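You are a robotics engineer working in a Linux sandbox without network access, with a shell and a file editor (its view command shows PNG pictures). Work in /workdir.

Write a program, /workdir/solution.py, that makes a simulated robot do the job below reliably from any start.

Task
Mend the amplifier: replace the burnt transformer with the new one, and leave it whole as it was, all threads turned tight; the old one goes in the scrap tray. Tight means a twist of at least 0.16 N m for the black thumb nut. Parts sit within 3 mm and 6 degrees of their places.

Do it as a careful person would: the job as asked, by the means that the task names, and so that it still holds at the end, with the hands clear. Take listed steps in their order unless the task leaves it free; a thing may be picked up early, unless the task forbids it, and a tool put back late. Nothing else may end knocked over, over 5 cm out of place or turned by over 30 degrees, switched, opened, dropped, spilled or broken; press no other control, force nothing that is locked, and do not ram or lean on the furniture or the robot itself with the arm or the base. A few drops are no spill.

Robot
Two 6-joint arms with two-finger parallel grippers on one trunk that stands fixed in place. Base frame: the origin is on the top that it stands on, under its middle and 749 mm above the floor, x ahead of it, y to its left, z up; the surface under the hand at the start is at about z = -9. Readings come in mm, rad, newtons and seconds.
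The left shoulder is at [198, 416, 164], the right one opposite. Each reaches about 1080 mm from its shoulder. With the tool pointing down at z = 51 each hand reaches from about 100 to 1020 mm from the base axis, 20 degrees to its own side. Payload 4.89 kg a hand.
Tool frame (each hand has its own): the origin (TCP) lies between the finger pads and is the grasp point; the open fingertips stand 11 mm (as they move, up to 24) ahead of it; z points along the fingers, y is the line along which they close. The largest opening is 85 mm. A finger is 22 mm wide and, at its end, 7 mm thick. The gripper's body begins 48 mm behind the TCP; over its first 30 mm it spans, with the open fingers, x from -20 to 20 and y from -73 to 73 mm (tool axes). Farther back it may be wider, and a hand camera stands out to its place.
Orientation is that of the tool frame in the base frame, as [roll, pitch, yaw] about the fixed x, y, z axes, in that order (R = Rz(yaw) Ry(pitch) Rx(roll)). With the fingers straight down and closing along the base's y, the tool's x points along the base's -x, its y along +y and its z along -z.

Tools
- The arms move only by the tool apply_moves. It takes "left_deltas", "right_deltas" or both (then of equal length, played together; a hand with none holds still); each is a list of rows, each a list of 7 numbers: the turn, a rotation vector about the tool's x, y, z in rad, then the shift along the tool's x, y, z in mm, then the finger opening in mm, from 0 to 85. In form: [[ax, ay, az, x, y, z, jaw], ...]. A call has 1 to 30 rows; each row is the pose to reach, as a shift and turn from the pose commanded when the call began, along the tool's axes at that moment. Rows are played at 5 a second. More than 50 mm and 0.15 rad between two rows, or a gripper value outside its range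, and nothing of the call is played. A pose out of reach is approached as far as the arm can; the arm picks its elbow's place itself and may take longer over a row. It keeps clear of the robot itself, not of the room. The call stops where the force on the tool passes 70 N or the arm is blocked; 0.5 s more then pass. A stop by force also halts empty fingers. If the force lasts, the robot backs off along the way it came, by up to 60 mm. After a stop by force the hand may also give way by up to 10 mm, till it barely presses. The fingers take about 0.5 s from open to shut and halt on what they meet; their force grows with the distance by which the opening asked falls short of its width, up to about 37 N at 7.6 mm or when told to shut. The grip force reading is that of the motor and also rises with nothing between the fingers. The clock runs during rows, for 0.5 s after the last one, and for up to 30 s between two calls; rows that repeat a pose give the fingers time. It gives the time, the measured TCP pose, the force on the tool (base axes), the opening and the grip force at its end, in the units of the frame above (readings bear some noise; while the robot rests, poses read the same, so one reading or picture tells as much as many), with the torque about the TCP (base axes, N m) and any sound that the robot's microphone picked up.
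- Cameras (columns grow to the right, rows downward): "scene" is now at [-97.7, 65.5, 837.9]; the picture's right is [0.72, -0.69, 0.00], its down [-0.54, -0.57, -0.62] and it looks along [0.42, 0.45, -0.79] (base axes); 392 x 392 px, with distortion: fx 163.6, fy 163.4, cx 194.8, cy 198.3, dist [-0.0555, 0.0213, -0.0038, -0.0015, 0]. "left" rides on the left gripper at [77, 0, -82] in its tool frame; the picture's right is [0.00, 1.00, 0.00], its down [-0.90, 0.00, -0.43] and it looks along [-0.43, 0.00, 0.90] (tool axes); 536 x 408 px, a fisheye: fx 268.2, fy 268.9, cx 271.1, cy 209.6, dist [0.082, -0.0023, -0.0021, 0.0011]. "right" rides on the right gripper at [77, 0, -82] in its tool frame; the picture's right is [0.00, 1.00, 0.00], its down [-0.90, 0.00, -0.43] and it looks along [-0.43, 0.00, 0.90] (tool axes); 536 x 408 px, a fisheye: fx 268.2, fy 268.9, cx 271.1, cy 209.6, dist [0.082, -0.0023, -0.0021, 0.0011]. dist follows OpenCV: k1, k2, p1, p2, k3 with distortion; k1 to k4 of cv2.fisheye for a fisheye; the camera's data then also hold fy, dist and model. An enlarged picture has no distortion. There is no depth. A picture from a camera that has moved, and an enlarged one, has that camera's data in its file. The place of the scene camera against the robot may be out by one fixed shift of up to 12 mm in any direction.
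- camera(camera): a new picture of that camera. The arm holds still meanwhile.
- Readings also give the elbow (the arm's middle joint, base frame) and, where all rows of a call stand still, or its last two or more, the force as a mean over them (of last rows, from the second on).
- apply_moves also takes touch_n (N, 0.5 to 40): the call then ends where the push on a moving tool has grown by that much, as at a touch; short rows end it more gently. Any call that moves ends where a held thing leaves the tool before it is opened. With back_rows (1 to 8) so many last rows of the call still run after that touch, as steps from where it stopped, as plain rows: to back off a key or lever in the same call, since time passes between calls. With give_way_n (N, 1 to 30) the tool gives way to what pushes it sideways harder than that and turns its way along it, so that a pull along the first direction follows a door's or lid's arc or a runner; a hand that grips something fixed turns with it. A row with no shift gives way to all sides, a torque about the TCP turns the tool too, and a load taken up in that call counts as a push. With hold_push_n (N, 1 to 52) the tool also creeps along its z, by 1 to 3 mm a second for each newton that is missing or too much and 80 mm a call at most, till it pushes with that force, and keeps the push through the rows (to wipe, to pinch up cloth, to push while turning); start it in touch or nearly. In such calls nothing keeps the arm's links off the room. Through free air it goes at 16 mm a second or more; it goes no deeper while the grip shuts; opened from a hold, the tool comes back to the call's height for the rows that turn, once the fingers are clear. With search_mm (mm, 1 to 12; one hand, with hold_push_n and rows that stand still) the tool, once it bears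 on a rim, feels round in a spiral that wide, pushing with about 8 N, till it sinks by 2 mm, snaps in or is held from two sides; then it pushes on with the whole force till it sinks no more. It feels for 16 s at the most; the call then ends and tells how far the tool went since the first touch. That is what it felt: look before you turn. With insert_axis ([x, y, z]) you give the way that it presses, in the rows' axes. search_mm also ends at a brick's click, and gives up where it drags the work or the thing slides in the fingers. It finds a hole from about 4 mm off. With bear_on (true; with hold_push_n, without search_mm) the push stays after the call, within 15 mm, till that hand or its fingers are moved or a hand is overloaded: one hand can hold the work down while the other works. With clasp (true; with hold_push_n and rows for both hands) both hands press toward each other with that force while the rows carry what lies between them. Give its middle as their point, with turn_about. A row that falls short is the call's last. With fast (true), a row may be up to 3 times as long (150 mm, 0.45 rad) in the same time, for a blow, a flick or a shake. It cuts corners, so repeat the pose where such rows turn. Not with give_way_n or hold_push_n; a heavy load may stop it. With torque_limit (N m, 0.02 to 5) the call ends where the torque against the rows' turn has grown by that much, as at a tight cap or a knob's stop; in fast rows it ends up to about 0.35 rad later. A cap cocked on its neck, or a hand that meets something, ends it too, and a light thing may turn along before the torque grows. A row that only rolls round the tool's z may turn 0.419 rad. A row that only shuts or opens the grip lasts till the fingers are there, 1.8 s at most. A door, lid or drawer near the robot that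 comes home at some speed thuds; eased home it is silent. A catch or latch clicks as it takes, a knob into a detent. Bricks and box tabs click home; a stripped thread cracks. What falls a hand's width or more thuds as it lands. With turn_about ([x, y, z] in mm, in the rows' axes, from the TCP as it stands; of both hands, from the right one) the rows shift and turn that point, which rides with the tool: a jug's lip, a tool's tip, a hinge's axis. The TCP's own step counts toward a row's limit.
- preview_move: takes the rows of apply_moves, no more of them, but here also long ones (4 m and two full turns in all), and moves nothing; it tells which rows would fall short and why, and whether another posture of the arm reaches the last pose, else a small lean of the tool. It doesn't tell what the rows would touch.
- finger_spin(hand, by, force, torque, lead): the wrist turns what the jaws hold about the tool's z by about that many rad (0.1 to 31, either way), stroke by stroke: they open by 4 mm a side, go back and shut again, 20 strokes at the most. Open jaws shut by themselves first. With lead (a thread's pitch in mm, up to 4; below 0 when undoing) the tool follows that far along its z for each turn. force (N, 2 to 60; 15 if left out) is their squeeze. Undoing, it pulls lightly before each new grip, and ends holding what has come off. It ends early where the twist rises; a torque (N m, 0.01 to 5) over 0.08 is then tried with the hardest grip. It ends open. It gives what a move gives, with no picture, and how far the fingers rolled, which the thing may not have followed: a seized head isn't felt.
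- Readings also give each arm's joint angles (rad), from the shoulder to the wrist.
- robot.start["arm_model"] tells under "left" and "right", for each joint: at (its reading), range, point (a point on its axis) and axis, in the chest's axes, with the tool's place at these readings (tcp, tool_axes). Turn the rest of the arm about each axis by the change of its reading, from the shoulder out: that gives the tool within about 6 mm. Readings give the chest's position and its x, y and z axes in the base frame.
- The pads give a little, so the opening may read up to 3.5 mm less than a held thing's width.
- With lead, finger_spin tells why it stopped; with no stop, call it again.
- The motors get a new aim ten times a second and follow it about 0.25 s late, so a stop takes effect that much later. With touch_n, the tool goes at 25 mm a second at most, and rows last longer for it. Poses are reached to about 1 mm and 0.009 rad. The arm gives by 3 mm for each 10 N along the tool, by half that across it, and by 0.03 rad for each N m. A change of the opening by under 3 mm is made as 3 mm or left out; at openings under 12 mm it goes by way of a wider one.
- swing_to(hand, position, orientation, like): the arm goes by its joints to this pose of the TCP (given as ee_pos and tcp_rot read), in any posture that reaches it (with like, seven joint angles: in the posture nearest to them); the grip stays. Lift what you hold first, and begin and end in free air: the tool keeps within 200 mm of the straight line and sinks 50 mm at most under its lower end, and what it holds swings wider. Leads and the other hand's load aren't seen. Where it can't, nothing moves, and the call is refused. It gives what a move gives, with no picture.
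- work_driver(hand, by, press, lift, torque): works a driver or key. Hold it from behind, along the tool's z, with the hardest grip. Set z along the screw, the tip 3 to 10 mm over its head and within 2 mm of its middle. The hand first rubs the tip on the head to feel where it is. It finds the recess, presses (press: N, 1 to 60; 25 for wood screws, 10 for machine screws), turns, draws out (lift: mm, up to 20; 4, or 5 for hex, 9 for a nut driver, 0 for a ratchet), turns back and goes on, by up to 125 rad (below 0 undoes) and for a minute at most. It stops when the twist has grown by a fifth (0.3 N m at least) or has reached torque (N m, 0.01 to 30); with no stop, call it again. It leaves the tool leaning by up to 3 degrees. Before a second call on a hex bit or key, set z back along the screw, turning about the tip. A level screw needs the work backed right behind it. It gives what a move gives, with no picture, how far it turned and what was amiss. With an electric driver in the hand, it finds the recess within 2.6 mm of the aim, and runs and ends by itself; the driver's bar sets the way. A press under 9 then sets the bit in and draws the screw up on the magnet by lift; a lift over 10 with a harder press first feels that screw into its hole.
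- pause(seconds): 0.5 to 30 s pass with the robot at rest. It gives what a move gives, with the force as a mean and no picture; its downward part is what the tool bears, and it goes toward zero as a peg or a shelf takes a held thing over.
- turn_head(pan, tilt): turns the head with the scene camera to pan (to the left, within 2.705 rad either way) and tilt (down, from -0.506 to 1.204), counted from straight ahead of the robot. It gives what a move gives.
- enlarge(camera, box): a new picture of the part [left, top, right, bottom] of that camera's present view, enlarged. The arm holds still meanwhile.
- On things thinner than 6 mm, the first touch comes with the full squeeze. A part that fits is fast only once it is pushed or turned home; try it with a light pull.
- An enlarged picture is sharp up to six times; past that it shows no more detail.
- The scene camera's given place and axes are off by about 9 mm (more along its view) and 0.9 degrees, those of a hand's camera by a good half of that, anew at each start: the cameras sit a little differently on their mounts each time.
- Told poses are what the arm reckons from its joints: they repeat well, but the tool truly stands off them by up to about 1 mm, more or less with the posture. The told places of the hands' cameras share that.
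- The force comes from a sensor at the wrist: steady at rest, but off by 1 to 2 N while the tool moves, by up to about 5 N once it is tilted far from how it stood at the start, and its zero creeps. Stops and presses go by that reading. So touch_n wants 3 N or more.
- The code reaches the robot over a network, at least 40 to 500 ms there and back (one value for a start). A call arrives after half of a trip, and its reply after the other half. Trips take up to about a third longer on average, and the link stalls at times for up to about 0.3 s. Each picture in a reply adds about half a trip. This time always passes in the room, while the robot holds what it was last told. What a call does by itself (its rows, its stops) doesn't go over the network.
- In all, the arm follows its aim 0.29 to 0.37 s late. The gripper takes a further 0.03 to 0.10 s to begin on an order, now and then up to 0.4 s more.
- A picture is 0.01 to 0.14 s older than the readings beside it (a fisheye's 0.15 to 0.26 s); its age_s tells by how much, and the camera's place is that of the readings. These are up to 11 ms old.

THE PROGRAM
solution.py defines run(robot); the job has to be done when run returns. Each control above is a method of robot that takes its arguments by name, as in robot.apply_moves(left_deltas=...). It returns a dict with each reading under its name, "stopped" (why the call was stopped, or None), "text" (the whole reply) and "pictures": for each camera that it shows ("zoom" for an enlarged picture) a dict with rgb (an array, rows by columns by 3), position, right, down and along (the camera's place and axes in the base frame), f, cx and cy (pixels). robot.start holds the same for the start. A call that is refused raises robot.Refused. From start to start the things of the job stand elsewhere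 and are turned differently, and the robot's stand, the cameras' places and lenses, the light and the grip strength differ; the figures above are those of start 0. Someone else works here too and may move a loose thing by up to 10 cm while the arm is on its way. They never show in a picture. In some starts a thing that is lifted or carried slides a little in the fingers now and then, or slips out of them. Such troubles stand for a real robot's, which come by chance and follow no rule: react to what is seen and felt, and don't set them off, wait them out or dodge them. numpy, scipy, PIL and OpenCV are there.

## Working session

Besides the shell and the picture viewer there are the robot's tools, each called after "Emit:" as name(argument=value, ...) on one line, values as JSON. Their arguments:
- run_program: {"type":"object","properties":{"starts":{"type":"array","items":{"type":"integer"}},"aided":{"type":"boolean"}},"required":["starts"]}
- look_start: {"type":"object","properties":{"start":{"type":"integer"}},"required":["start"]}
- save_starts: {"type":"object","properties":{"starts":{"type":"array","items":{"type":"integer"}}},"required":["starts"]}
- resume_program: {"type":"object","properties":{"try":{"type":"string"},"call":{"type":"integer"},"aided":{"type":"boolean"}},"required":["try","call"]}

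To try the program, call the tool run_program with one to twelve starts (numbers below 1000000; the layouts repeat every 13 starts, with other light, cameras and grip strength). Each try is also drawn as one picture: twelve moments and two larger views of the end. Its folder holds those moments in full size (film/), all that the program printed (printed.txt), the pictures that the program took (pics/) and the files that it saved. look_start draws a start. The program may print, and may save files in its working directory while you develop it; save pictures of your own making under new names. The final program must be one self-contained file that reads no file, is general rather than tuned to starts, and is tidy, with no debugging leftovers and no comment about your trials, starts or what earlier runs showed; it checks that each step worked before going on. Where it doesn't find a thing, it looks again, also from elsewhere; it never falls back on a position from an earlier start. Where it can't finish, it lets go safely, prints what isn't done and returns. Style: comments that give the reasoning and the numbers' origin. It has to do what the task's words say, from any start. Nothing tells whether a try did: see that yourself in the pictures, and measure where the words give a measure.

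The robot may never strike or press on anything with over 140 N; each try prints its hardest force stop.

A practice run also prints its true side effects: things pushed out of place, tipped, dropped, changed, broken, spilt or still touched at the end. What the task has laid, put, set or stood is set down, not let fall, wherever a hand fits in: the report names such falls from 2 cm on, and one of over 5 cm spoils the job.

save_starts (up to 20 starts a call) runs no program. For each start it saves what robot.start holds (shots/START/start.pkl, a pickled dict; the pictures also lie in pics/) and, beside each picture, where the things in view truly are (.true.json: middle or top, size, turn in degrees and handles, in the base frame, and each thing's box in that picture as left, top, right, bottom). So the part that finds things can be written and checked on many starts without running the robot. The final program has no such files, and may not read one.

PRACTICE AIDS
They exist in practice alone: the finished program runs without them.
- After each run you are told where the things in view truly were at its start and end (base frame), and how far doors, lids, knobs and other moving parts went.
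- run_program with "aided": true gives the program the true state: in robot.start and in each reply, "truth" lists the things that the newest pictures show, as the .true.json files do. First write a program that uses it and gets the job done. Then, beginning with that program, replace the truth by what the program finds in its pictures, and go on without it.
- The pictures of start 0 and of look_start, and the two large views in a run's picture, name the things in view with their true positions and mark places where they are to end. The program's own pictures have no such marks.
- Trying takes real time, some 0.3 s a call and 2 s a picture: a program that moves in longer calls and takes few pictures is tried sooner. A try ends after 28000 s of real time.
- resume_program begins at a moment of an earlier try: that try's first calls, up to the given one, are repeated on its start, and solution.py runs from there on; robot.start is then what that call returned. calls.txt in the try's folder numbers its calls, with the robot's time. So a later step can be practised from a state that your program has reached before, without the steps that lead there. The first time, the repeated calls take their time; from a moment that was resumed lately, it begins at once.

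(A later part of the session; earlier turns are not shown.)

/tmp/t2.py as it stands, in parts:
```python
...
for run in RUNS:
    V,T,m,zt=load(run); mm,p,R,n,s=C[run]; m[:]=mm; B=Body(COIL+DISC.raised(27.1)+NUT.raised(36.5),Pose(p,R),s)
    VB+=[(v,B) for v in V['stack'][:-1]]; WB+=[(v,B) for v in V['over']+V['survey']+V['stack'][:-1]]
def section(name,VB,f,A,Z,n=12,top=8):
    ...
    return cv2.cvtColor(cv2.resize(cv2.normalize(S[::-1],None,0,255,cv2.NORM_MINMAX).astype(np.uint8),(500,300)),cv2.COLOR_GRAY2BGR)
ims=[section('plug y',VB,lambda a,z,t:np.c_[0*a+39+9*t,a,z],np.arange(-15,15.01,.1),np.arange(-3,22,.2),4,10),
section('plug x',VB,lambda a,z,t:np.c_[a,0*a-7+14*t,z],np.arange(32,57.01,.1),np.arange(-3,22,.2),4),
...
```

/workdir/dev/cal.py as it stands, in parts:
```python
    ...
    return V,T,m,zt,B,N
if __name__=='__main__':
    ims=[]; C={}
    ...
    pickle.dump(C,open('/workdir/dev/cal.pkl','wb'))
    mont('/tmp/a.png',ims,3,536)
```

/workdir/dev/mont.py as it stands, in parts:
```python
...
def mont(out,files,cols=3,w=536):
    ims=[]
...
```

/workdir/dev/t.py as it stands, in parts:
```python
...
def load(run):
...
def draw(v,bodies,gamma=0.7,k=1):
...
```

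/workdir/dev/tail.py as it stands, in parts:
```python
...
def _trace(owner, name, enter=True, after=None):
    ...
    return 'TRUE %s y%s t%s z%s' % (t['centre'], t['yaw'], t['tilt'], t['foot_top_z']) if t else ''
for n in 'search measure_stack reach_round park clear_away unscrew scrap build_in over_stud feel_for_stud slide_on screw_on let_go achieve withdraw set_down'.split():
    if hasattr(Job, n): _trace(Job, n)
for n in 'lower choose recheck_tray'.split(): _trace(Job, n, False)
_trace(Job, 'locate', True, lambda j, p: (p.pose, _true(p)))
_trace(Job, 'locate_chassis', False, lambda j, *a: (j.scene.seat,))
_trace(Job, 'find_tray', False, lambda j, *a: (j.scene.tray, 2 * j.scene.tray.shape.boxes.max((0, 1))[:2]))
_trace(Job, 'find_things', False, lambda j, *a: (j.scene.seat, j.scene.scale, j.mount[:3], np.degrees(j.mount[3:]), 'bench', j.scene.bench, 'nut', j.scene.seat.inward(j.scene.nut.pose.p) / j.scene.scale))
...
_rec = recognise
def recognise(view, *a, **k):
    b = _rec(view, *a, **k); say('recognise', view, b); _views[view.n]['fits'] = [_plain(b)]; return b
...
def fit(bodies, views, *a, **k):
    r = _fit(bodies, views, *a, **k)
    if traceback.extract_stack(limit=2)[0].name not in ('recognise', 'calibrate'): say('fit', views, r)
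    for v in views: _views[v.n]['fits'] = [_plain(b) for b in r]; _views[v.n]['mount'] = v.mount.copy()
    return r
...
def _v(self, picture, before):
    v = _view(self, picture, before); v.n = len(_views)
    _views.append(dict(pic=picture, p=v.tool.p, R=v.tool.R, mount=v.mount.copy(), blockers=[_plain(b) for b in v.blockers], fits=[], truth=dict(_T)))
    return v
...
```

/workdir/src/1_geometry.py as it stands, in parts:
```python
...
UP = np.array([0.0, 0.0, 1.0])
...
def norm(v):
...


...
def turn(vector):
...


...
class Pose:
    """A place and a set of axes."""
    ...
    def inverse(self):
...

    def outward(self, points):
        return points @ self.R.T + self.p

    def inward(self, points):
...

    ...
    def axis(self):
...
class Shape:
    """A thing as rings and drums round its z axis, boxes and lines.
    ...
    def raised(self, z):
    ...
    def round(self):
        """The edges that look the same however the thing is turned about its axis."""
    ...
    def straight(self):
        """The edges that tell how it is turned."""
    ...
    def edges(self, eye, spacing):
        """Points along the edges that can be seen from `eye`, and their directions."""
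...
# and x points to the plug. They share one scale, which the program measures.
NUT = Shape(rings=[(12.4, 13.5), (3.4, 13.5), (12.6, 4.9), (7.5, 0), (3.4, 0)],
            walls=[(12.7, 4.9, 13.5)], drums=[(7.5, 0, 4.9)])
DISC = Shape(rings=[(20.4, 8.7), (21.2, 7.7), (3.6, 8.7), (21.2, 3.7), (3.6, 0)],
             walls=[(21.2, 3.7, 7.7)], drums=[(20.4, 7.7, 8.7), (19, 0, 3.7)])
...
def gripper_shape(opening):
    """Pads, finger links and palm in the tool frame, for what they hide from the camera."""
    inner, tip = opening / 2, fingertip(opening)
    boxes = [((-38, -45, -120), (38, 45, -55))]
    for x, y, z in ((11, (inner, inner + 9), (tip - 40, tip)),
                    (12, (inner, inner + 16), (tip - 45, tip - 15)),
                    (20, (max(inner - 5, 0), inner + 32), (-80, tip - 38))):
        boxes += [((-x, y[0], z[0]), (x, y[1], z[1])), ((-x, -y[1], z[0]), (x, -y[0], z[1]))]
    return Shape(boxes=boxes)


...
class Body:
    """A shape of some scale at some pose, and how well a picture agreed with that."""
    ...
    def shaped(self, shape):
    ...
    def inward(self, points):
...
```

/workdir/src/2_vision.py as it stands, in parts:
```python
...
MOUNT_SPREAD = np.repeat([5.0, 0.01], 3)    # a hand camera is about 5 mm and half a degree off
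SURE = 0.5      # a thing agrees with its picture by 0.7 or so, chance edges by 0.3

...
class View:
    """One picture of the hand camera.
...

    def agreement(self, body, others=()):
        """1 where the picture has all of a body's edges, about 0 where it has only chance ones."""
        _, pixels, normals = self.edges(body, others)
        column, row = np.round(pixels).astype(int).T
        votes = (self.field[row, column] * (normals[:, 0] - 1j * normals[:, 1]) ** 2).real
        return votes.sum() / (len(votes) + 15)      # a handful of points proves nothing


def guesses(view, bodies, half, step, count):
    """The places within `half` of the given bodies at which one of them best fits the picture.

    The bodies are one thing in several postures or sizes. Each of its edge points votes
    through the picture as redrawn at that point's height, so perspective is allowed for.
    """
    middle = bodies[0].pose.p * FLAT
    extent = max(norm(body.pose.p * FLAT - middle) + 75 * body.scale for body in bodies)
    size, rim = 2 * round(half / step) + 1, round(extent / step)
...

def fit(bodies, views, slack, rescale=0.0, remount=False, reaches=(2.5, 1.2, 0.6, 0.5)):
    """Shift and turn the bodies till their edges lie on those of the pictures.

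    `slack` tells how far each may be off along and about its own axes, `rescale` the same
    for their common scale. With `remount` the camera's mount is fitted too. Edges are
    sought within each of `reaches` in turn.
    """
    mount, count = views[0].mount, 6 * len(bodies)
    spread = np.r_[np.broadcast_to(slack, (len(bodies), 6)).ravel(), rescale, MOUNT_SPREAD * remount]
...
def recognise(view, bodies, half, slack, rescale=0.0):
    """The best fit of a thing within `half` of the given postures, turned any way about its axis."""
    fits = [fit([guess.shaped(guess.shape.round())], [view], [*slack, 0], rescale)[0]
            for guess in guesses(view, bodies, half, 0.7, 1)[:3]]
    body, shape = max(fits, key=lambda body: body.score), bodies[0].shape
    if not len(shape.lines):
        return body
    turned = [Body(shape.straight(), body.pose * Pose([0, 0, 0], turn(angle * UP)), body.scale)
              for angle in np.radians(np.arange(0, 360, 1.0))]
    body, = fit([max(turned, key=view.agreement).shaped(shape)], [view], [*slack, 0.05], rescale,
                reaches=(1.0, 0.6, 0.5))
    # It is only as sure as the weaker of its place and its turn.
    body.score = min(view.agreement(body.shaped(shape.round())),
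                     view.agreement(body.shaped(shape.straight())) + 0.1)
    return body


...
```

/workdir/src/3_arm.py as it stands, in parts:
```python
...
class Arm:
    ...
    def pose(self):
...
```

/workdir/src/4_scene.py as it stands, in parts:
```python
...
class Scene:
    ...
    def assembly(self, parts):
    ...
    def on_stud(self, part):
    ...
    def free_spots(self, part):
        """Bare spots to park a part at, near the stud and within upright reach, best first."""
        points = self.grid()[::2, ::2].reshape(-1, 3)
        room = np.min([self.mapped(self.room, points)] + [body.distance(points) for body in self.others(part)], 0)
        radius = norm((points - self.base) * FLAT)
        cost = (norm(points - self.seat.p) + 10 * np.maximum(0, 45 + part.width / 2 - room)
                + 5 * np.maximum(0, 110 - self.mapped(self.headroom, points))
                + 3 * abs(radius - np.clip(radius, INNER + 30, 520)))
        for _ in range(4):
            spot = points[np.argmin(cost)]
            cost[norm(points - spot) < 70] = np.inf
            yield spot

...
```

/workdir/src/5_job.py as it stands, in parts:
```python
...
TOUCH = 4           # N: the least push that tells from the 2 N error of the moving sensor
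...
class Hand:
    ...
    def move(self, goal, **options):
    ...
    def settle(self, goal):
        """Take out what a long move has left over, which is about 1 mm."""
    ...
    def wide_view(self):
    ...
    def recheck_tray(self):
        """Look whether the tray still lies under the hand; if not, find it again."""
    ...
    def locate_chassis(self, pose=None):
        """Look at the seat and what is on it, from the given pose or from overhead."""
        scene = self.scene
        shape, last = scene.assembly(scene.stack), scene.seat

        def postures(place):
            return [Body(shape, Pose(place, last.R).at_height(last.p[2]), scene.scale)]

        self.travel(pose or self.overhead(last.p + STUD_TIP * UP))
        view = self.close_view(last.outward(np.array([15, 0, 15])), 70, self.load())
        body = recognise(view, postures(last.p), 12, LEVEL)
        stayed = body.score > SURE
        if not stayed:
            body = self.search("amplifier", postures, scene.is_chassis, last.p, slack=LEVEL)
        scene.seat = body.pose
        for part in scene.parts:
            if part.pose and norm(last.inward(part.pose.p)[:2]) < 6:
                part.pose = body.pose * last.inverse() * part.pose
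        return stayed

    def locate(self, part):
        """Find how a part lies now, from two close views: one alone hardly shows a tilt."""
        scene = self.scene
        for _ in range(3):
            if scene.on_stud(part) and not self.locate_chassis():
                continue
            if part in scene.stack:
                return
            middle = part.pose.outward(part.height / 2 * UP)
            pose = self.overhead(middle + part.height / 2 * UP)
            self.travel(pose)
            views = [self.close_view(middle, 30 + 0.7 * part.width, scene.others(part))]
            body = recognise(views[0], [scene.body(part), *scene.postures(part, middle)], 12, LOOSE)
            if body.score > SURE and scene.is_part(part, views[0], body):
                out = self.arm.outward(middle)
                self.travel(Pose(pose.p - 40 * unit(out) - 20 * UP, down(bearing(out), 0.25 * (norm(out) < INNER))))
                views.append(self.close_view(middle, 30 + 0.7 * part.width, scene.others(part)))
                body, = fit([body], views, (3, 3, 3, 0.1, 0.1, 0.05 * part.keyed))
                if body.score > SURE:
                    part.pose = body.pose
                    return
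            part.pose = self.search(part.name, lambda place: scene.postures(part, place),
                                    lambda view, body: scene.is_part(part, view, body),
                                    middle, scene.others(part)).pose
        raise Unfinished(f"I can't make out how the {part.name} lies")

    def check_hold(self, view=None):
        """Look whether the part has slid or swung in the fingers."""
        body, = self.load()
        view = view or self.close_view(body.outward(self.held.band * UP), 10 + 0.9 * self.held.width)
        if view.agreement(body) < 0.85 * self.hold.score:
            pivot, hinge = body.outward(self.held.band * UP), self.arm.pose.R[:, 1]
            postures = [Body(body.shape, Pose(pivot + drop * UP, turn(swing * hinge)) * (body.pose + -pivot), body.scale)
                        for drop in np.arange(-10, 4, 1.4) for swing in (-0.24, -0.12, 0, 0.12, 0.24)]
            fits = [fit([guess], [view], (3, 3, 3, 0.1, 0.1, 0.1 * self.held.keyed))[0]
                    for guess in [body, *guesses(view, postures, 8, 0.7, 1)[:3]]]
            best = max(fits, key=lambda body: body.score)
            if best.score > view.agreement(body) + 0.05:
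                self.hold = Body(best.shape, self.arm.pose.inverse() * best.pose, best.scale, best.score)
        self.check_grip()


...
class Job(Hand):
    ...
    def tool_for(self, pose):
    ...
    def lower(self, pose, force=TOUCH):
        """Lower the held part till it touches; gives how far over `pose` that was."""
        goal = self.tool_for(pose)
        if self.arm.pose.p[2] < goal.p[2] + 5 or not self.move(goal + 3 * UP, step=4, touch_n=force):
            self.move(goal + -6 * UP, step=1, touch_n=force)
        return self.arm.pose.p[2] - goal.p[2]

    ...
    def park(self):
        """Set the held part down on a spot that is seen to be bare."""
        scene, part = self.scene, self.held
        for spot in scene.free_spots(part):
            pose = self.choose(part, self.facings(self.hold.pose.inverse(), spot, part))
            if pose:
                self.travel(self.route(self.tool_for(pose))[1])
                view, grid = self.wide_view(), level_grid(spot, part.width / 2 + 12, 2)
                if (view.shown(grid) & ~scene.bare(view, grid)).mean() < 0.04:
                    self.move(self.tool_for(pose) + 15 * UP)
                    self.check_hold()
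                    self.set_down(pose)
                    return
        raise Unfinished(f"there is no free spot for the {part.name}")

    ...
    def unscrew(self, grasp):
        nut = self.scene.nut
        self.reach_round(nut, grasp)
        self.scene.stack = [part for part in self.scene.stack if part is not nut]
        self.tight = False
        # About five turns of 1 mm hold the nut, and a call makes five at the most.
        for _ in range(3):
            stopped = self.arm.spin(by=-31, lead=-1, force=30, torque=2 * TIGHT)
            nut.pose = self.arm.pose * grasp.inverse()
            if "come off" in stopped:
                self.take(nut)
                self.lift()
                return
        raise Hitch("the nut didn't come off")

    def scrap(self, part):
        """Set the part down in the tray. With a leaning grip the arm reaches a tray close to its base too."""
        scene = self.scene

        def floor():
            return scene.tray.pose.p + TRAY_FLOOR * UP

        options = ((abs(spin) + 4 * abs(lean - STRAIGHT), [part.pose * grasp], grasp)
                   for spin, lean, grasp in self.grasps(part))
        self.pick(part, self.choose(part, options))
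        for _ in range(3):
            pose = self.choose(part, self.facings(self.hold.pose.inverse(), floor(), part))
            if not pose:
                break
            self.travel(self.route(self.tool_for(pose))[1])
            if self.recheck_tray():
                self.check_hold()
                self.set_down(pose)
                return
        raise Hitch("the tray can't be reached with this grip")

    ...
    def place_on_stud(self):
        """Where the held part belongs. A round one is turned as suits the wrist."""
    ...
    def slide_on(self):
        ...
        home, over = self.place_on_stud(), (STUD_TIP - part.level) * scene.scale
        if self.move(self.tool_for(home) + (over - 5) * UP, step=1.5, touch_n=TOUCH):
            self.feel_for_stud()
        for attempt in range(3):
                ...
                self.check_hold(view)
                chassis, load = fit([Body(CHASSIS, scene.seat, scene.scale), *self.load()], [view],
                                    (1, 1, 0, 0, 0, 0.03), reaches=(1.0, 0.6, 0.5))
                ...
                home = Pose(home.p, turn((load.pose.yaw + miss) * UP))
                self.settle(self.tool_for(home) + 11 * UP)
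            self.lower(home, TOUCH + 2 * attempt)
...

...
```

```bash
cd /workdir && wc -l src/*.py | tail -1; cat > dev/show.py <<'E'
from t import *
def unplain(b): return Body(Shape(**b['shape']),Pose(b['p'],b['R']),b['scale'],b['score'])
def views(run):
    D=pickle.load(open(glob.glob('/workdir/runs/%s/views.pkl'%run)[0],'rb')); 
    class L:
        def __len__(s): return len(D)
        def __getitem__(s,i):
            d=D[i]; v=View(d['pic'],Pose(d['p'],d['R']),d['mount'].copy(),[unplain(b) for b in d['blockers']]); v.fits=[unplain(b) for b in d['fits']]; v.truth=d['truth']; return v
    return L()
if __name__=='__main__':
    V=views(sys.argv[1]); ims=[]
    for i in sys.argv[4:]:
        v=V[int(i.strip('r'))]; im=draw(v,[] if 'r' in i else v.fits); cv2.putText(im,i,(5,22),0,.8,(0,0,255),2); ims.append(im)
    mont('/tmp/a.png',ims,int(sys.argv[2]),int(sys.argv[3]))
E
sed -e 's/stopped in row \([0-9]*\) (left hand): TOUCH.*as far as[^[]*/T\1 /; s/; the commanded pose now lies[^[]*/ /' runs/014_start2/log.txt | cut -c1-190 | grep -v " fit (V[0-9]*) " | head -120
```

```text
 1369 total
  16.2  > search amplifier .
  29.5   recognise V4 [273.8 541.9 4.6 y-72.1 t0.0] s0.978 q0.90
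  29.5  < search [273.8 541.9 4.6 y-72.1 t0.0] s0.978 q0.90
  29.5  > measure_stack [273.8 541.9 4.6 y-72.1 t0.0] s0.978 q0.90
  70.1     ~ apply_moves stopped in row 11 (left hand): TOUCH 
  76.8  > search new transformer .
  85.5   recognise V11 [169.2 268.3 -0.0 y27.8 t0.0] s1.000 q0.92
  85.5  < search [169.2 268.3 -0.0 y27.8 t0.0] s1.000 q0.92
  89.0  < find_tray  [168.0 104.0 -2.3 y90.0 t0.0] s1.000 q0.00 [156. 128.]
  89.0 < find_things  [276.6 547.8 7.3 y-71.5 t0.0] 1.00 [  2.46   3.93 -11.93] [ 0.24 -0.29 -0.44] bench -2.33 nut [ 0.08  0.02 35.36]
  89.0 > achieve thumb .
  89.0  > locate thumb
  96.9    recognise V13 [277.1 548.2 7.7 y-71.5 t0.0] s1.000 q0.90
  96.9   < locate_chassis True [277.1 548.2 7.7 y-71.5 t0.0]
  96.9  < locate  [277.2 548.1 43.0 y-71.5 t0.0] TRUE [277.0, 548.0, 50.0] y-72.0 t0 z[43.0, 56.0]
  96.9  > clear_away thumb
  96.9   < choose [0.0 -0.0 25.4 y-45.0 t180.0]
  96.9   > unscrew [0.0 -0.0 25.4 y-45.0 t180.0]
  96.9    > reach_round thumb [0.0 -0.0 25.4 y-45.0 t180.0]
 109.2      ~ finger_spin fingers rolled: -15.184 | strokes: 6 (276.30 547.30 71.10) (-0.70 -0.20 -0.60) 38.20
 178.1      ~ finger_spin fingers rolled: -12.566 | strokes: 5 (276.00 546.80 73.30) (0.10 0.00 0.50) 38.20
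 241.3      ~ finger_spin fingers rolled: -9.425 | strokes: 4 | stopped: it has come off its thread and is still held (276.20 547.20 79.60) (0.10 -0.50 0.00) 24.80
 290.3    < take  [0.9 0.4 25.4 y-45.0 t180.0] s0.982 q0.60 w/s 24.81
 291.9   > park
 291.9    < choose [278.0 676.0 -2.3 y-60.0 t0.0]
 299.6    < check_hold  [0.9 0.4 25.4 y-45.0 t180.0] s0.982 q0.60 world [278.0 675.0 13.4 y-59.9 t0.0]
 299.6    > set_down [278.0 676.0 -2.3 y-60.0 t0.0]
 301.7        ~ apply_moves stopped in row 5 (left hand): TOUCH 
 303.5     < lower 0.98
 306.5  > locate thumb
 310.0   recognise V18 [278.4 676.9 -4.4 y-59.9 t2.8] s1.000 q0.75
 313.5   fit (V18 V19) ([278.6 676.8 -2.7 y-59.9 t1.4] s1.000 q0.79)
 313.5  < locate  [278.6 676.8 -2.7 y-59.9 t1.4] TRUE [279.0, 677.0, 4.0] y124.0 t0 z[-3.0, 11.0]
 313.5 > achieve clamp .
 313.5  > locate clamp
 317.2    recognise V20 [276.3 547.4 7.9 y-71.2 t0.0] s1.000 q0.90
 317.2   < locate_chassis True [276.3 547.4 7.9 y-71.2 t0.0]
 317.2  < locate  [276.3 547.4 35.0 y-71.2 t0.0] TRUE [277.0, 547.0, 39.0] y-72.0 t0 z[34.0, 43.0]
 317.2  > clear_away clamp
 317.2   < choose [0.0 -0.0 22.6 y-45.0 t180.0]
 317.2   > reach_round clamp [0.0 -0.0 22.6 y-45.0 t180.0]
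 331.0   < take  [-0.1 0.5 22.8 y-45.0 t179.8] s0.997 q0.76 w/s 42.52
 333.2   > park
 333.2    < choose [390.0 660.0 -2.3 y-75.0 t0.0]
 338.3    < check_hold  [-0.1 0.5 22.8 y-45.0 t179.8] s0.997 q0.76 world [389.6 660.7 13.3 y-75.1 t0.4]
 338.3    > set_down [390.0 660.0 -2.3 y-75.0 t0.0]
 340.4        ~ apply_moves stopped in row 5 (left hand): TOUCH 
 342.3     < lower 1.33
 345.1  > locate clamp
 349.0   recognise V25 [391.8 660.9 -4.4 y-0.0 t3.2] s1.000 q0.83
 352.1   fit (V25 V26) ([391.0 660.2 -1.7 y-0.0 t0.4] s1.000 q0.91)
 352.1  < locate  [391.0 660.2 -1.7 y-0.0 t0.4] TRUE [392.0, 660.0, 2.0] y-75.0 t0 z[-3.0, 6.0]
 352.1 > achieve burnt .
 352.1  > locate burnt
 355.6    recognise V27 [275.6 547.3 7.9 y-71.2 t0.0] s1.000 q0.90
 355.6   < locate_chassis True [275.6 547.3 7.9 y-71.2 t0.0]
 355.6  < locate  [275.6 547.3 7.9 y-71.2 t0.0] TRUE [280.0, 537.0, 21.0] y-71.0 t0 z[7.0, 34.0]
 355.6  > scrap burnt
 355.6   < choose [-5.3 0.0 24.8 y-0.0 t154.8]
 355.6   > reach_round burnt [-5.3 0.0 24.8 y-0.0 t154.8]
 371.1   < take  [-5.7 0.3 24.5 y-0.6 t154.4] s1.001 q0.83 w/s 56.22
 374.5   < choose [175.8 96.2 1.7 y135.0 t0.0]
 383.6   < recheck_tray True
 383.6   < check_hold  [-6.8 0.4 26.0 y-0.5 t152.2] s1.001 q0.82 world [175.5 95.5 52.9 y134.9 t2.0]
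 383.6   > set_down [175.8 96.2 1.7 y135.0 t0.0]
 388.9       ~ apply_moves stopped in row 6 (left hand): TOUCH 
 390.8    < lower -0.18
 393.9  > locate burnt
 397.5   recognise V32 [175.6 96.1 1.7 y134.8 t0.3] s1.000 q0.87
 401.3   fit (V32 V33) ([175.5 96.0 1.0 y134.7 t0.1] s1.000 q0.88)
 401.3  < locate  [175.5 96.0 1.0 y134.7 t0.1] TRUE [168.0, 104.0, 15.0] y134.0 t0 z[1.0, 28.0]
 401.3 > achieve new .
 401.3  > locate new
 404.6   recognise V34 [168.9 268.4 -1.5 y27.8 t0.9] s1.000 q0.89
 408.3   fit (V34 V35) ([168.8 268.5 -2.2 y27.7 t0.7] s1.000 q0.92)
 408.3  < locate  [168.8 268.5 -2.2 y27.7 t0.7] TRUE [179.0, 273.0, 11.0] y28.0 t0 z[-3.0, 25.0]
 408.3  > build_in new
 408.3   > clear_away new
 408.3    < choose [3.7 -3.8 24.8 y134.2 t154.8]
 408.3    > reach_round new [3.7 -3.8 24.8 y134.2 t154.8]
 431.8    < take  [-5.7 0.4 25.1 y133.0 t154.8] s1.000 q0.86 w/s 55.12
 431.8    > park
 431.8     < choose [205.8 700.2 -2.3 y135.0 t0.0]
 441.6     < choose [344.8 729.4 -2.3 y105.0 t0.0]
 445.5     < choose [275.5 754.5 -2.3 y120.0 t0.0]
 450.4     < choose [143.5 734.5 -2.3 y150.0 t0.0]
 454.6     < check_hold  [-4.0 0.3 28.5 y137.2 t162.8] s1.000 q0.85 world [144.1 731.4 10.1 y147.3 t8.3]
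 454.6     > set_down [143.5 734.5 -2.3 y150.0 t0.0]
 457.5         ~ apply_moves stopped in row 5 (left hand): TOUCH 
 459.4      < lower 0.29
 462.4  > locate new
 465.4   recognise V43 [143.8 735.2 -1.7 y153.9 t1.0] s1.000 q0.88
 469.5   fit (V43 V44) ([143.3 735.3 -2.4 y153.9 t0.3] s1.000 q0.88)
 469.5  < locate  [143.3 735.3 -2.4 y153.9 t0.3] TRUE [134.0, 741.0, 11.0] y154.0 t0 z[-3.0, 25.0]
 469.5  > build_in new
 469.5   < choose [0.0 -0.0 21.9 y-0.0 t180.0]
 469.5   > reach_round new [0.0 -0.0 21.9 y-0.0 t180.0]
 484.8   < take  [-0.3 0.5 22.0 y-0.2 t179.8] s0.999 q0.89 w/s 56.22
 484.8   > over_stud
 486.5       ~ apply_moves stopped in row 8 (left hand): the held thing left the tool; the commanded pose is now the measured one (215.90 664.40 82.20) (0.00 0.20 0.30) 47.20
 488.9     !! Hitch the new transformer slipped out of the fingers
 488.9  > let_go
 491.9  > locate new
 494.9   recognise V47 [203.7 677.7 62.4 y-2.8 t2.2] s1.000 q0.16
 494.9   > search new transformer .
 503.1    recognise V49 [192.3 685.7 -0.1 y-166.8 t1.2] s1.000 q0.93
 503.1   < search [192.3 685.7 -0.1 y-166.8 t1.2] s1.000 q0.93
 507.5   recognise V50 [192.9 686.3 -1.3 y-166.8 t0.9] s1.000 q0.92
 511.6   fit (V50 V51) ([192.7 685.9 -2.9 y-166.8 t0.4] s1.000 q0.89)
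 511.6  < locate  [192.7 685.9 -2.9 y-166.8 t0.4] TRUE [182.0, 683.0, 11.0] y-167.0 t0 z[-3.0, 25.0]
 511.6  > build_in new
 511.6   < choose [0.0 -0.0 21.9 y-0.0 t180.0]
 511.6   > reach_round new [0.0 -0.0 21.9 y-0.0 t180.0]
 525.6   < take  [0.4 0.4 21.7 y-0.0 t179.7] s0.995 q0.89 w/s 56.22
 525.6   > over_stud
 530.9     recognise V54 [276.3 547.7 6.9 y-71.6 t0.0] s1.000 q0.78
 530.9    < locate_chassis True [276.3 547.7 6.9 y-71.6 t0.0]
 530.9    < check_hold  [0.6 -0.2 21.4 y0.3 t179.1] s0.995 q0.85 world [323.3 547.6 60.5 y-71.5 t0.4]
 536.0   > slide_on
 536.0      ~ apply_moves stopped in row 4 (left hand): TOUCH 
```

```bash
cd /workdir && cat > lg <<'E'
#!/bin/bash
sed -E 's/apply_moves stopped in row ([0-9]*) \(left hand\): /R\1 /; s/; the commanded pose[^(]*/ /; s/ +/ /g' /workdir/runs/$1/log.txt | cut -c1-${2:-170}
E
chmod +x lg; ./lg 014_start2 | tail -n +120 | head -40; echo; ./lg 014_start7 | grep -n "spin" ; ./lg 014_start7 | sed -n '/over_stud/,$p' | head -32
```

```text
 488.9 > let_go
 491.9 > locate new
 494.9 recognise V47 [203.7 677.7 62.4 y-2.8 t2.2] s1.000 q0.16
 494.9 > search new transformer .
 503.1 recognise V49 [192.3 685.7 -0.1 y-166.8 t1.2] s1.000 q0.93
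 503.1 < search [192.3 685.7 -0.1 y-166.8 t1.2] s1.000 q0.93
 507.5 recognise V50 [192.9 686.3 -1.3 y-166.8 t0.9] s1.000 q0.92
 511.6 fit (V50 V51) ([192.7 685.9 -2.9 y-166.8 t0.4] s1.000 q0.89)
 511.6 < locate [192.7 685.9 -2.9 y-166.8 t0.4] TRUE [182.0, 683.0, 11.0] y-167.0 t0 z[-3.0, 25.0]
 511.6 > build_in new
 511.6 < choose [0.0 -0.0 21.9 y-0.0 t180.0]
 511.6 > reach_round new [0.0 -0.0 21.9 y-0.0 t180.0]
 516.1 fit (V52) ([192.5 685.7 -2.1 y-166.9 t0.0] s1.000 q0.89)
 525.6 fit (V53) ([192.2 686.1 -2.1 y-166.8 t0.0] s0.995 q0.89)
 525.6 < take [0.4 0.4 21.7 y-0.0 t179.7] s0.995 q0.89 w/s 56.22
 525.6 > over_stud
 530.9 recognise V54 [276.3 547.7 6.9 y-71.6 t0.0] s1.000 q0.78
 530.9 < locate_chassis True [276.3 547.7 6.9 y-71.6 t0.0]
 530.9 fit (V55) ([323.3 547.6 60.5 y-71.5 t0.4] s0.995 q0.85)
 530.9 fit (V55) ([323.3 547.6 60.5 y-71.5 t0.4] s0.995 q0.85)
 530.9 fit (V55) ([323.3 547.5 60.5 y-71.5 t0.4] s0.995 q0.84)
 530.9 fit (V55) ([323.3 547.5 60.5 y-71.5 t0.4] s0.995 q0.84)
 530.9 < check_hold [0.6 -0.2 21.4 y0.3 t179.1] s0.995 q0.85 world [323.3 547.6 60.5 y-71.5 t0.4]
 536.0 > slide_on
 536.0 ~ R4 TOUCH (276.00 548.30 71.00) (0.90 0.10 -2.60) 56.20
 537.6 > feel_for_stud
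 537.6 ~ apply_moves left hand out of reach, approached as far as the arm can: row 2 (row 2: the arm would meet the robot's body; short by 0.0 mm and 0.0 rad) | the left 
 550.0 fit (V56) ([275.5 547.4 15.8 y-71.8 t0.7] s0.995 q0.80)
 550.0 fit (V56) ([275.5 547.4 15.8 y-71.8 t0.7] s0.995 q0.80)
 550.0 fit (V56) ([275.5 547.4 15.8 y-71.8 t0.7] s0.995 q0.80)
 550.0 fit (V56) ([275.5 547.4 15.8 y-71.8 t0.7] s0.995 q0.80)
 550.0 < check_hold [1.1 0.3 23.0 y0.6 t178.7] s0.995 q0.80 world [275.5 547.4 15.8 y-71.8 t0.7]
 550.0 fit (V56) ([275.7 547.4 6.9 y-71.3 t0.0] s1.000 q0.84 [275.5 547.4 15.8 y-71.8 t0.7] s0.995 q0.83)
 554.8 ~ R2 TOUCH (276.70 548.20 33.40) (0.10 -0.40 -2.30) 56.20
 556.5 < lower 3.49
 556.5 < check_hold [1.1 0.3 23.0 y0.6 t178.7] s0.995 q0.80 world [276.3 547.5 10.4 y-71.4 t0.3]
 558.3 fit (V58) ([276.4 547.8 17.4 y-71.1 t1.2] s0.995 q0.82)
 558.3 fit (V58) ([276.4 547.8 17.4 y-71.1 t1.2] s0.995 q0.82)
 558.3 fit (V58) ([276.4 547.8 17.4 y-71.1 t1.2] s0.995 q0.82)
 558.3 fit (V58) ([276.4 547.8 17.4 y-71.1 t1.2] s0.995 q0.82)

21: 100.6 ~ finger_spin fingers rolled: -15.184 | strokes: 6 (535.40 486.70 76.20) (-0.10 -0.20 0.40) 39.30
22: 166.9 ~ finger_spin fingers rolled: -9.425 | strokes: 4 | stopped: it has come off its thread and is still held (535.80 486.60 83.10) (0.10 0.40 -0.40) 26.40
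 338.7 > over_stud
 345.0 recognise V38 [535.0 486.5 9.0 y164.8 t0.0] s1.080 q0.65
 345.0 < locate_chassis True [535.0 486.5 9.0 y164.8 t0.0]
 345.0 fit (V39) ([508.8 448.8 64.6 y163.4 t0.1] s1.079 q0.87)
 345.0 fit (V39) ([508.8 448.8 64.6 y163.4 t0.1] s1.079 q0.87)
 345.0 fit (V39) ([508.8 448.9 64.6 y163.4 t0.1] s1.079 q0.87)
 345.0 fit (V39) ([508.8 448.9 64.6 y163.4 t0.1] s1.079 q0.87)
 345.0 < check_hold [0.9 0.3 20.9 y-0.3 t179.3] s1.079 q0.87 world [508.8 448.9 64.6 y163.4 t0.1]
 351.8 > slide_on
 355.7 fit (V40) ([535.7 486.8 19.8 y164.4 t0.1] s1.079 q0.82)
 355.7 fit (V40) ([535.7 486.8 19.8 y164.4 t0.1] s1.079 q0.82)
 355.7 fit (V40) ([535.7 486.8 19.8 y164.4 t0.1] s1.079 q0.82)
 355.7 fit (V40) ([535.7 486.8 19.8 y164.4 t0.1] s1.079 q0.82)
 355.7 < check_hold [0.5 0.5 20.8 y0.0 t179.2] s1.079 q0.82 world [535.7 486.8 19.8 y164.4 t0.1]
 355.7 fit (V40) ([535.3 486.7 9.0 y164.7 t0.0] s1.080 q0.48 [535.7 486.8 19.8 y164.4 t0.1] s1.079 q0.84)
 360.2 ~ R2 TOUCH (535.20 486.00 38.40) (4.20 1.20 -3.90) 60.00
 361.4 < lower 8.69
 361.4 fit (V41) ([535.1 486.7 18.0 y165.0 t1.3] s1.079 q0.81)
 361.4 fit (V41) ([535.0 486.6 18.0 y165.0 t1.3] s1.079 q0.81)
 361.4 fit (V41) ([535.0 486.7 18.0 y165.0 t1.3] s1.079 q0.82)
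 361.4 fit (V41) ([535.0 486.7 18.0 y165.0 t1.3] s1.079 q0.81)
 361.4 < check_hold [0.7 0.4 20.4 y-0.1 t177.6] s1.079 q0.82 world [535.0 486.7 18.0 y165.0 t1.3]
 363.9 < check_hold [0.7 0.4 20.4 y-0.1 t177.6] s1.079 q0.82 world [534.9 486.8 19.8 y164.8 t0.1]
 363.9 fit (V42) ([535.2 486.9 9.0 y165.1 t0.0] s1.080 q0.47 [534.8 486.9 19.8 y164.9 t0.1] s1.079 q0.85)
 367.6 ~ R3 TOUCH (535.20 486.30 34.10) (0.10 0.60 -2.50) 60.00
 369.0 < lower 4.71
 369.0 fit (V43) ([534.5 486.7 13.7 y164.9 t5.2] s1.079 q0.79)
 369.0 fit (V43) ([534.6 486.7 13.7 y164.9 t5.1] s1.079 q0.79)
 369.0 fit (V43) ([534.6 486.7 13.7 y164.9 t5.1] s1.079 q0.79)
 369.0 fit (V43) ([534.6 486.7 13.7 y164.9 t5.1] s1.079 q0.79)
 369.0 < check_hold [1.5 0.3 20.4 y-0.2 t172.8] s1.079 q0.79 world [534.5 486.7 13.7 y164.9 t5.2]
 371.7 < check_hold [1.5 0.3 20.4 y-0.2 t172.8] s1.079 q0.79 world [534.6 486.6 20.4 y165.0 t0.2]
```

```bash
cd /workdir && grep "out of reach" runs/014_start2/log.txt | cut -c1-450 | head -3; ./lg 014_start2 | tail -n +160 | grep -v "fit (V[0-9]*) " | head -24;  ./py dev/show.py 014_start7 3 536 38 40 43r && cp /tmp/a.png /tmp/b.png && ./py dev/show.py 014_start2 3 536 15 56 63 && ./py dev/mont.py /tmp/a.png 1 1608 /tmp/b.png /tmp/a.png
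```

```text
 537.6       ~ apply_moves left hand out of reach, approached as far as the arm can: row 2 (row 2: the arm would meet the robot's body; short by 0.0 mm and 0.0 rad) | the left tool went since the first touch: [0.1, -1.1, -0.4] | stopped in row 2 (left hand): it sank and bears again, or is held from two sides; the commanded pose is now the measured one (276.40 547.00 31.00) (0.60 1.20 -2.90) 56.20
 558.3 < check_hold [1.0 0.2 23.3 y0.9 t179.5] s0.995 q0.82 world [276.4 547.8 17.4 y-71.1 t1.2]
 564.7 ~ R5 TOUCH (276.40 548.20 30.70) (0.20 0.20 -2.70) 56.20
 566.5 < lower 0.50
 566.5 < check_hold [1.0 0.2 23.3 y0.9 t179.5] s0.995 q0.82 world [276.4 547.1 7.4 y-72.1 t0.2]
 570.0 > locate new
 575.5 recognise V60 [267.6 557.4 6.9 y85.2 t0.0] s1.000 q0.24
 575.5 > search amplifier .
 581.0 recognise V62 [276.1 547.5 7.1 y-71.5 t0.0] s1.000 q0.88
 581.0 < search [276.1 547.5 7.1 y-71.5 t0.0] s1.000 q0.88
 581.0 < locate_chassis False [276.1 547.5 7.1 y-71.5 t0.0]
 584.8 recognise V63 [267.4 558.5 7.1 y84.3 t0.0] s1.000 q0.23
 584.8 > search amplifier .
 590.2 recognise V65 [276.1 547.7 7.2 y-71.5 t0.0] s1.000 q0.88
 590.2 < search [276.1 547.7 7.2 y-71.5 t0.0] s1.000 q0.88
 590.2 < locate_chassis False [276.1 547.7 7.2 y-71.5 t0.0]
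 594.0 recognise V66 [267.7 558.1 7.2 y84.4 t0.0] s1.000 q0.22
 594.0 > search amplifier .
 599.5 recognise V68 [276.1 547.4 7.3 y-71.5 t0.0] s1.000 q0.88
 599.5 < search [276.1 547.4 7.3 y-71.5 t0.0] s1.000 q0.88
 599.5 < locate_chassis False [276.1 547.4 7.3 y-71.5 t0.0]
 599.5 !! Unfinished I can't make out how the new transformer lies
 599.5 > withdraw
 599.5 > let_go
 604.2 END cpu 44 views 69
```

View /tmp/a.png

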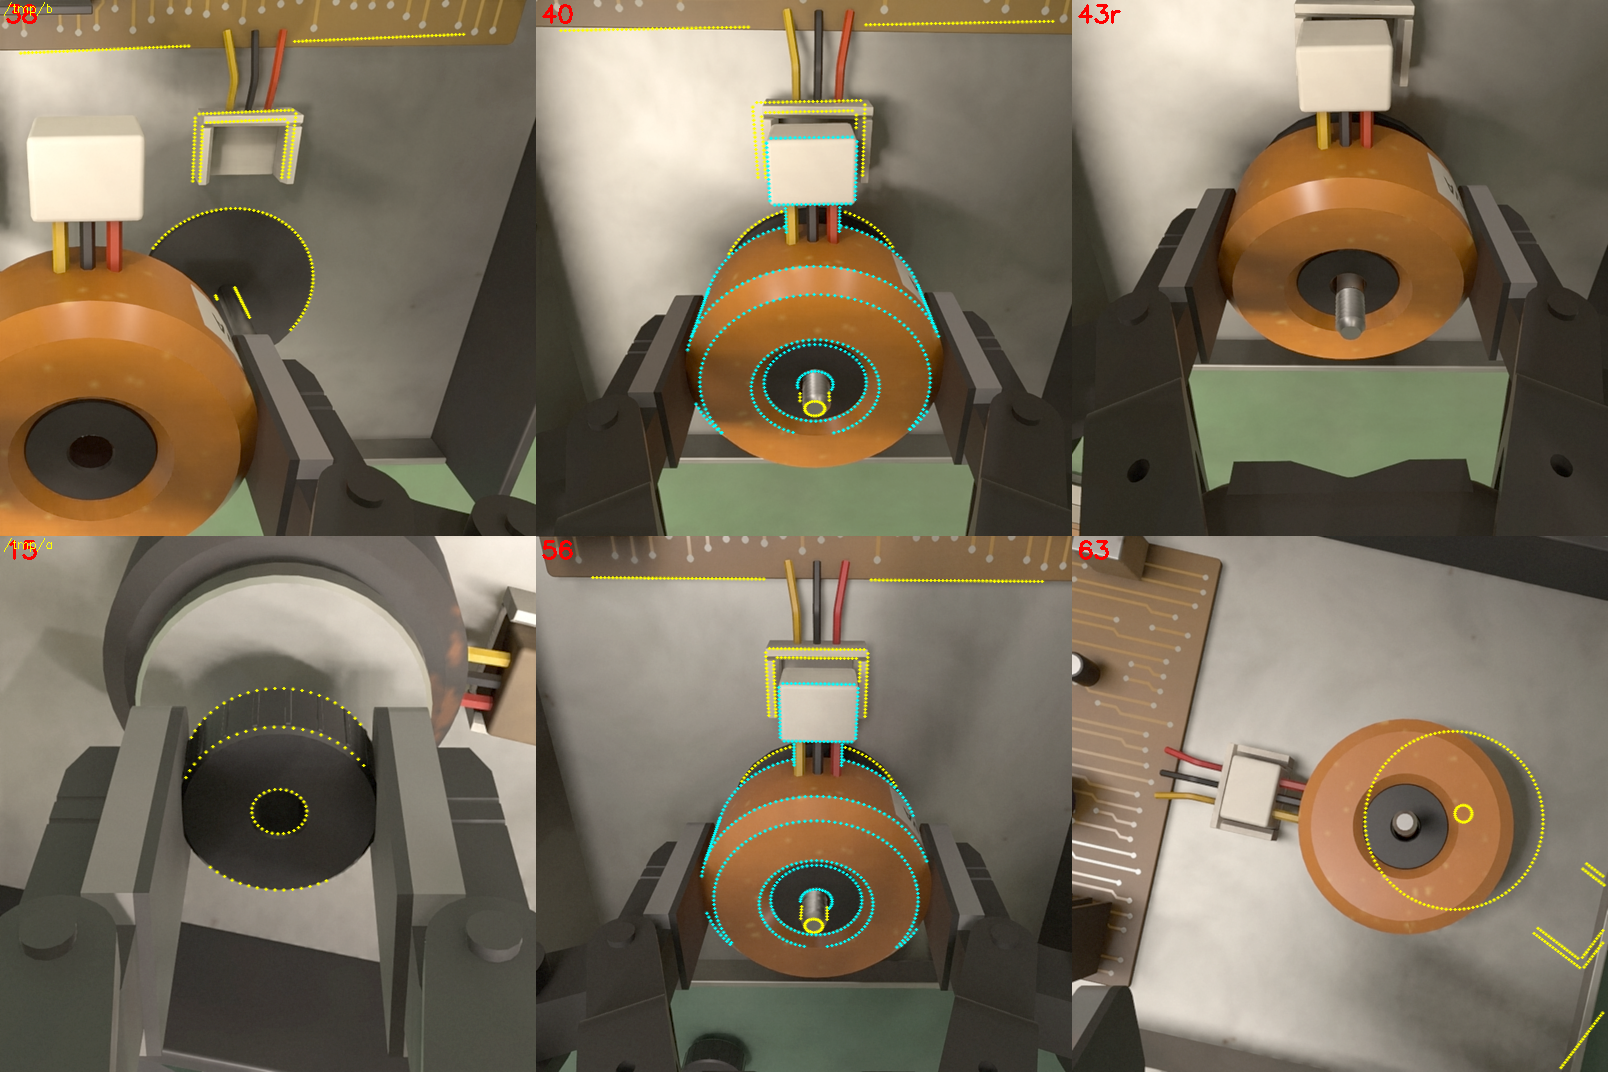

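```bash
cd /workdir && cat > /tmp/t5.py <<'E'
src=open('/tmp/t2.py').read().split("ims=[section")[0].replace("B=Body(COIL+DISC.raised(27.1)+NUT.raised(36.5),Pose(p,R),s)","B=Body(NUT,Pose(n,R),s)")
exec(src)
section('nut',VB,lambda a,z,t:np.c_[a*np.cos(6*t),a*np.sin(6*t),z],np.arange(10,14.01,.05),np.arange(2,16,.1),12)
section('hole',VB,lambda a,z,t:np.c_[a*np.cos(6*t),a*np.sin(6*t),z],np.arange(2,5.01,.05),np.arange(10,16,.1),12,3)
from show import *
for run in ('014_start2','014_start7'):
    V=views(run); v=V[15]; b=v.fits[0]; s=V[14].fits[0].scale
    sh=Shape(rings=[(3.4,13.5),(11.8,13.5),(12.6,4.9)],walls=[(12.7,4.9,12.7)])
    b,=fit([Body(sh,b.pose,s)],[v],(3,3,1,0,0,0)); print(b.score,v.tool.inward(b.pose.p))
    for z in (13.5,):
        print([ (round(r,1),round(float(v.agreement(b.shaped(Shape(rings=[(r,z)])))),2)) for r in np.arange(11,13,.2)])
E
./py /tmp/t5.py | sed 's/np.float64//g'
```

```text
nut (12.6,13.3:0.52) (12.9,6.0:0.39) (12.9,8.7:0.35) (10.0,4.7:0.16) (10.2,4.3:0.16) (10.0,8.7:0.15) (11.1,5.7:0.14) (10.8,6.4:0.13)
hole (3.3,13.7:0.55) (2.0,11.6:0.42) (2.0,15.9:0.40)
0.6849905406331365 [ 0.21  0.41 25.98]
[((11.0), 0.02), ((11.2), 0.07), ((11.4), 0.22), ((11.6), 0.58), ((11.8), 0.6), ((12.0), 0.32), ((12.2), 0.12), ((12.4), -0.07), ((12.6), 0.14), ((12.8), 0.26)]
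0.8120856713436121 [ 0.79  0.15 24.24]
[((11.0), 0.04), ((11.2), 0.04), ((11.4), 0.13), ((11.6), 0.49), ((11.8), 0.67), ((12.0), 0.47), ((12.2), 0.04), ((12.4), 0.03), ((12.6), 0.15), ((12.8), 0.31)]
```

```bash
cd /workdir && cat > dev/ed.py <<'E'
import glob
def sub(old,new,count=1):
    hits=[f for f in sorted(glob.glob('/workdir/src/*.py'))+['/workdir/dev/tail.py'] if old in open(f).read()]
    assert len(hits)==1,(hits,old[:70])
    s=open(hits[0]).read(); assert count==0 or s.count(old)==count,(s.count(old),old[:70]); open(hits[0],'w').write(s.replace(old,new))
def between(a,b,new):
    hits=[f for f in sorted(glob.glob('/workdir/src/*.py')) if a in open(f).read()]
    assert len(hits)==1,(hits,a)
    s=open(hits[0]).read(); assert s.count(a)==1,a; i=s.index(a); j=s.index(b,i+1) if b else len(s); open(hits[0],'w').write(s[:i]+new+s[j:])
E
./py - <<'E'
from ed import *
sub('''NUT = Shape(rings=[(12.4, 13.5), (3.4, 13.5), (12.6, 4.9), (7.5, 0), (3.4, 0)],
            walls=[(12.7, 4.9, 13.5)], drums=[(7.5, 0, 4.9)])''','''NUT = Shape(rings=[(11.8, 13.7), (12.7, 12.8), (3.3, 13.7), (12.7, 5.5), (7.5, 0), (3.3, 0)],
            walls=[(12.7, 5.5, 12.8)], drums=[(11.8, 4.7, 13.7), (7.5, 0, 4.7)])''')
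between('''    boxes = [((-38, -45, -120)''','''        boxes += [''','''    boxes = [((-38, -45, -120), (38, 45, -66))]
    for x, y, z in ((11, (inner, inner + 8), (tip - 38, tip)),
                    (8, (inner, inner + 16), (tip - 50, tip - 12)),
                    (17, (inner + 3, inner + 32), (-80, tip - 38))):
''')
between('''    def agreement(self''','''def guesses(''','''    def agreement(self, body, others=(), give=0.0):
        """1 where the picture has all of a body's edges, about 0 where it has only chance ones.

        With `give`, an edge that far beside its place counts too.
        """
        _, pixels, normals = self.edges(body, others)
        if not len(pixels):
            return 0.0
        reach = round(give * self.picture["f"] / norm(self.eye - body.pose.p))
        pixels = pixels[:, None] + np.arange(-reach, reach + 1)[:, None] * normals[:, None]
        column, row = np.clip(np.round(pixels).astype(int), 0, np.array(self.field.shape[::-1]) - 1).T
        votes = (self.field[row, column] * (normals[:, 0] - 1j * normals[:, 1]) ** 2).real.max(0)
        return votes.sum() / (len(votes) + 15)      # a handful of points proves nothing


''')
between('''def recognise(''','''    # It is only as sure''','''def best_fit(starts, view, slack, rescale=0.0):
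    """Fit from several starts, since a fit can catch on an edge next to the right one."""
    return max((fit([start], [view], slack, rescale)[0] for start in starts), key=lambda body: body.score)


def recognise(view, bodies, half, slack, rescale=0.0):
    """The best fit of a thing within `half` of the given postures, turned any way about its axis."""
    shape = bodies[0].shape
    body = best_fit([guess.shaped(shape.round()) for guess in guesses(view, bodies, half, 0.7, 1)[:3]],
                    view, [*slack, 0], rescale)
    if not len(shape.lines):
        return body
    body = max(body.shaped(shape.straight()).spun(np.arange(0, 360, 1.5)),
               key=lambda body: view.agreement(body, give=0.7))
    body = best_fit(body.shaped(shape).spun(NUDGES), view, [*slack, 0.05], rescale)
''')
sub('reaches=(2.5, 1.2, 0.6, 0.5)','reaches=(2.0, 1.0, 0.6, 0.5)')
sub('''SURE = 0.5 ''','''NUDGES = (-3, -1.5, 0, 1.5, 3)              # degrees: the edges of a socket's wall lie 2.3 apart
SURE = 0.5 ''')
sub('''    def outward(self, points):
        return self.pose.outward(np''','''    def spun(self, degrees):
        """Copies turned about the body's own axis."""
        return [Body(self.shape, Pose(self.pose.p, self.pose.R @ turn(angle * UP)), self.scale)
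                for angle in np.radians(degrees)]

    def outward(self, points):
        return self.pose.outward(np''')
between('''            if scene.on_stud(part) and not self.locate_chassis():''','''            middle = part.pose.outward''','''            if part in scene.stack:
                if self.locate_chassis():
                    return
                continue
''')
sub('''                    part.pose = body.pose
                    return
''','''                    part.pose = body.pose
                    if scene.on_stud(part):
                        self.refit_seat(views[0], body)
                    return
''')
sub('''    def locate(self, part):''','''    def refit_seat(self, view, before):
        """Correct the seat by a view that shows it with a part on the stud."""
        scene = self.scene
        view = View(view.picture, view.tool, view.mount, [view.blockers[0], before])
        body = Body(scene.assembly(scene.stack), scene.seat, scene.scale)
        body = best_fit(body.spun(NUDGES), view, (1, 1, 0, 0, 0, 0.05))
        if body.score > SURE:
            scene.seat = body.pose

    def locate(self, part):''')
between('''            fits = [fit([guess], [view], (3, 3, 3, 0.1''','''            if best.score >''','''            best = best_fit([body, *guesses(view, postures, 8, 0.7, 1)[:3]], view,
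                            (3, 3, 3, 0.1, 0.1, 0.1 * self.held.keyed))
''')
between('''                chassis, load = fit(''','''                self.settle(self.tool_for(home) + 11''','''                load, = fit(self.load(), [view], (1, 1, 0, 0, 0, 0.03))
                self.hold.pose = self.arm.pose.inverse() * load.pose
                self.refit_seat(view, load)
                home = self.place_on_stud()
''')
sub("step=1.5, touch_n=TOUCH):\n            self.feel","step=1.5, touch_n=10):\n            self.feel")
sub("self.move(goal + 3 * UP, step=4, touch_n=force)","self.move(goal + 3 * UP, step=3, touch_n=force)")
sub('''        # About five turns of 1 mm hold the nut, and a call makes five at the most.
        for _ in range(3):''','''        # About six turns of 1 mm hold the nut, and a call makes two or so.
        for _ in range(6):''')
sub('''                view, grid = self.wide_view(), level''','''                self.check_hold()
                view, grid = self.wide_view(), level''')
sub('''                    self.move(self.tool_for(pose) + 15 * UP)
                    self.check_hold()
''','''                    self.move(self.tool_for(pose) + 12 * UP)
''')
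sub('''            if self.recheck_tray():
                self.check_hold()
''','''            self.check_hold()
            if self.recheck_tray():
''')
sub("cost = (norm(points - self.seat.p)","cost = (norm(points - part.pose.p)")
sub("near the stud and within upright reach","close by and within upright reach")
sub("not in ('recognise', 'calibrate')","not in ('recognise', 'calibrate', '<genexpr>', 'take')")
sub("_trace(Job, 'find_tray'","_trace(Job, 'refit_seat', False, lambda j, *a: (j.scene.seat,))\n_trace(Job, 'find_tray'")
sub("'search measure_stack reach_round park clear_away unscrew scrap build_in over_stud feel_for_stud slide_on screw_on let_go achieve withdraw set_down'","'search park clear_away scrap build_in feel_for_stud slide_on screw_on let_go withdraw'")
sub("_trace(Job, 'locate', True,","_trace(Job, 'locate', False,")
sub("for n in 'lower choose recheck_tray'","for n in 'lower choose recheck_tray reach_round set_down over_stud measure_stack achieve'")
E
./build
```

```text
1474 solution.py
```

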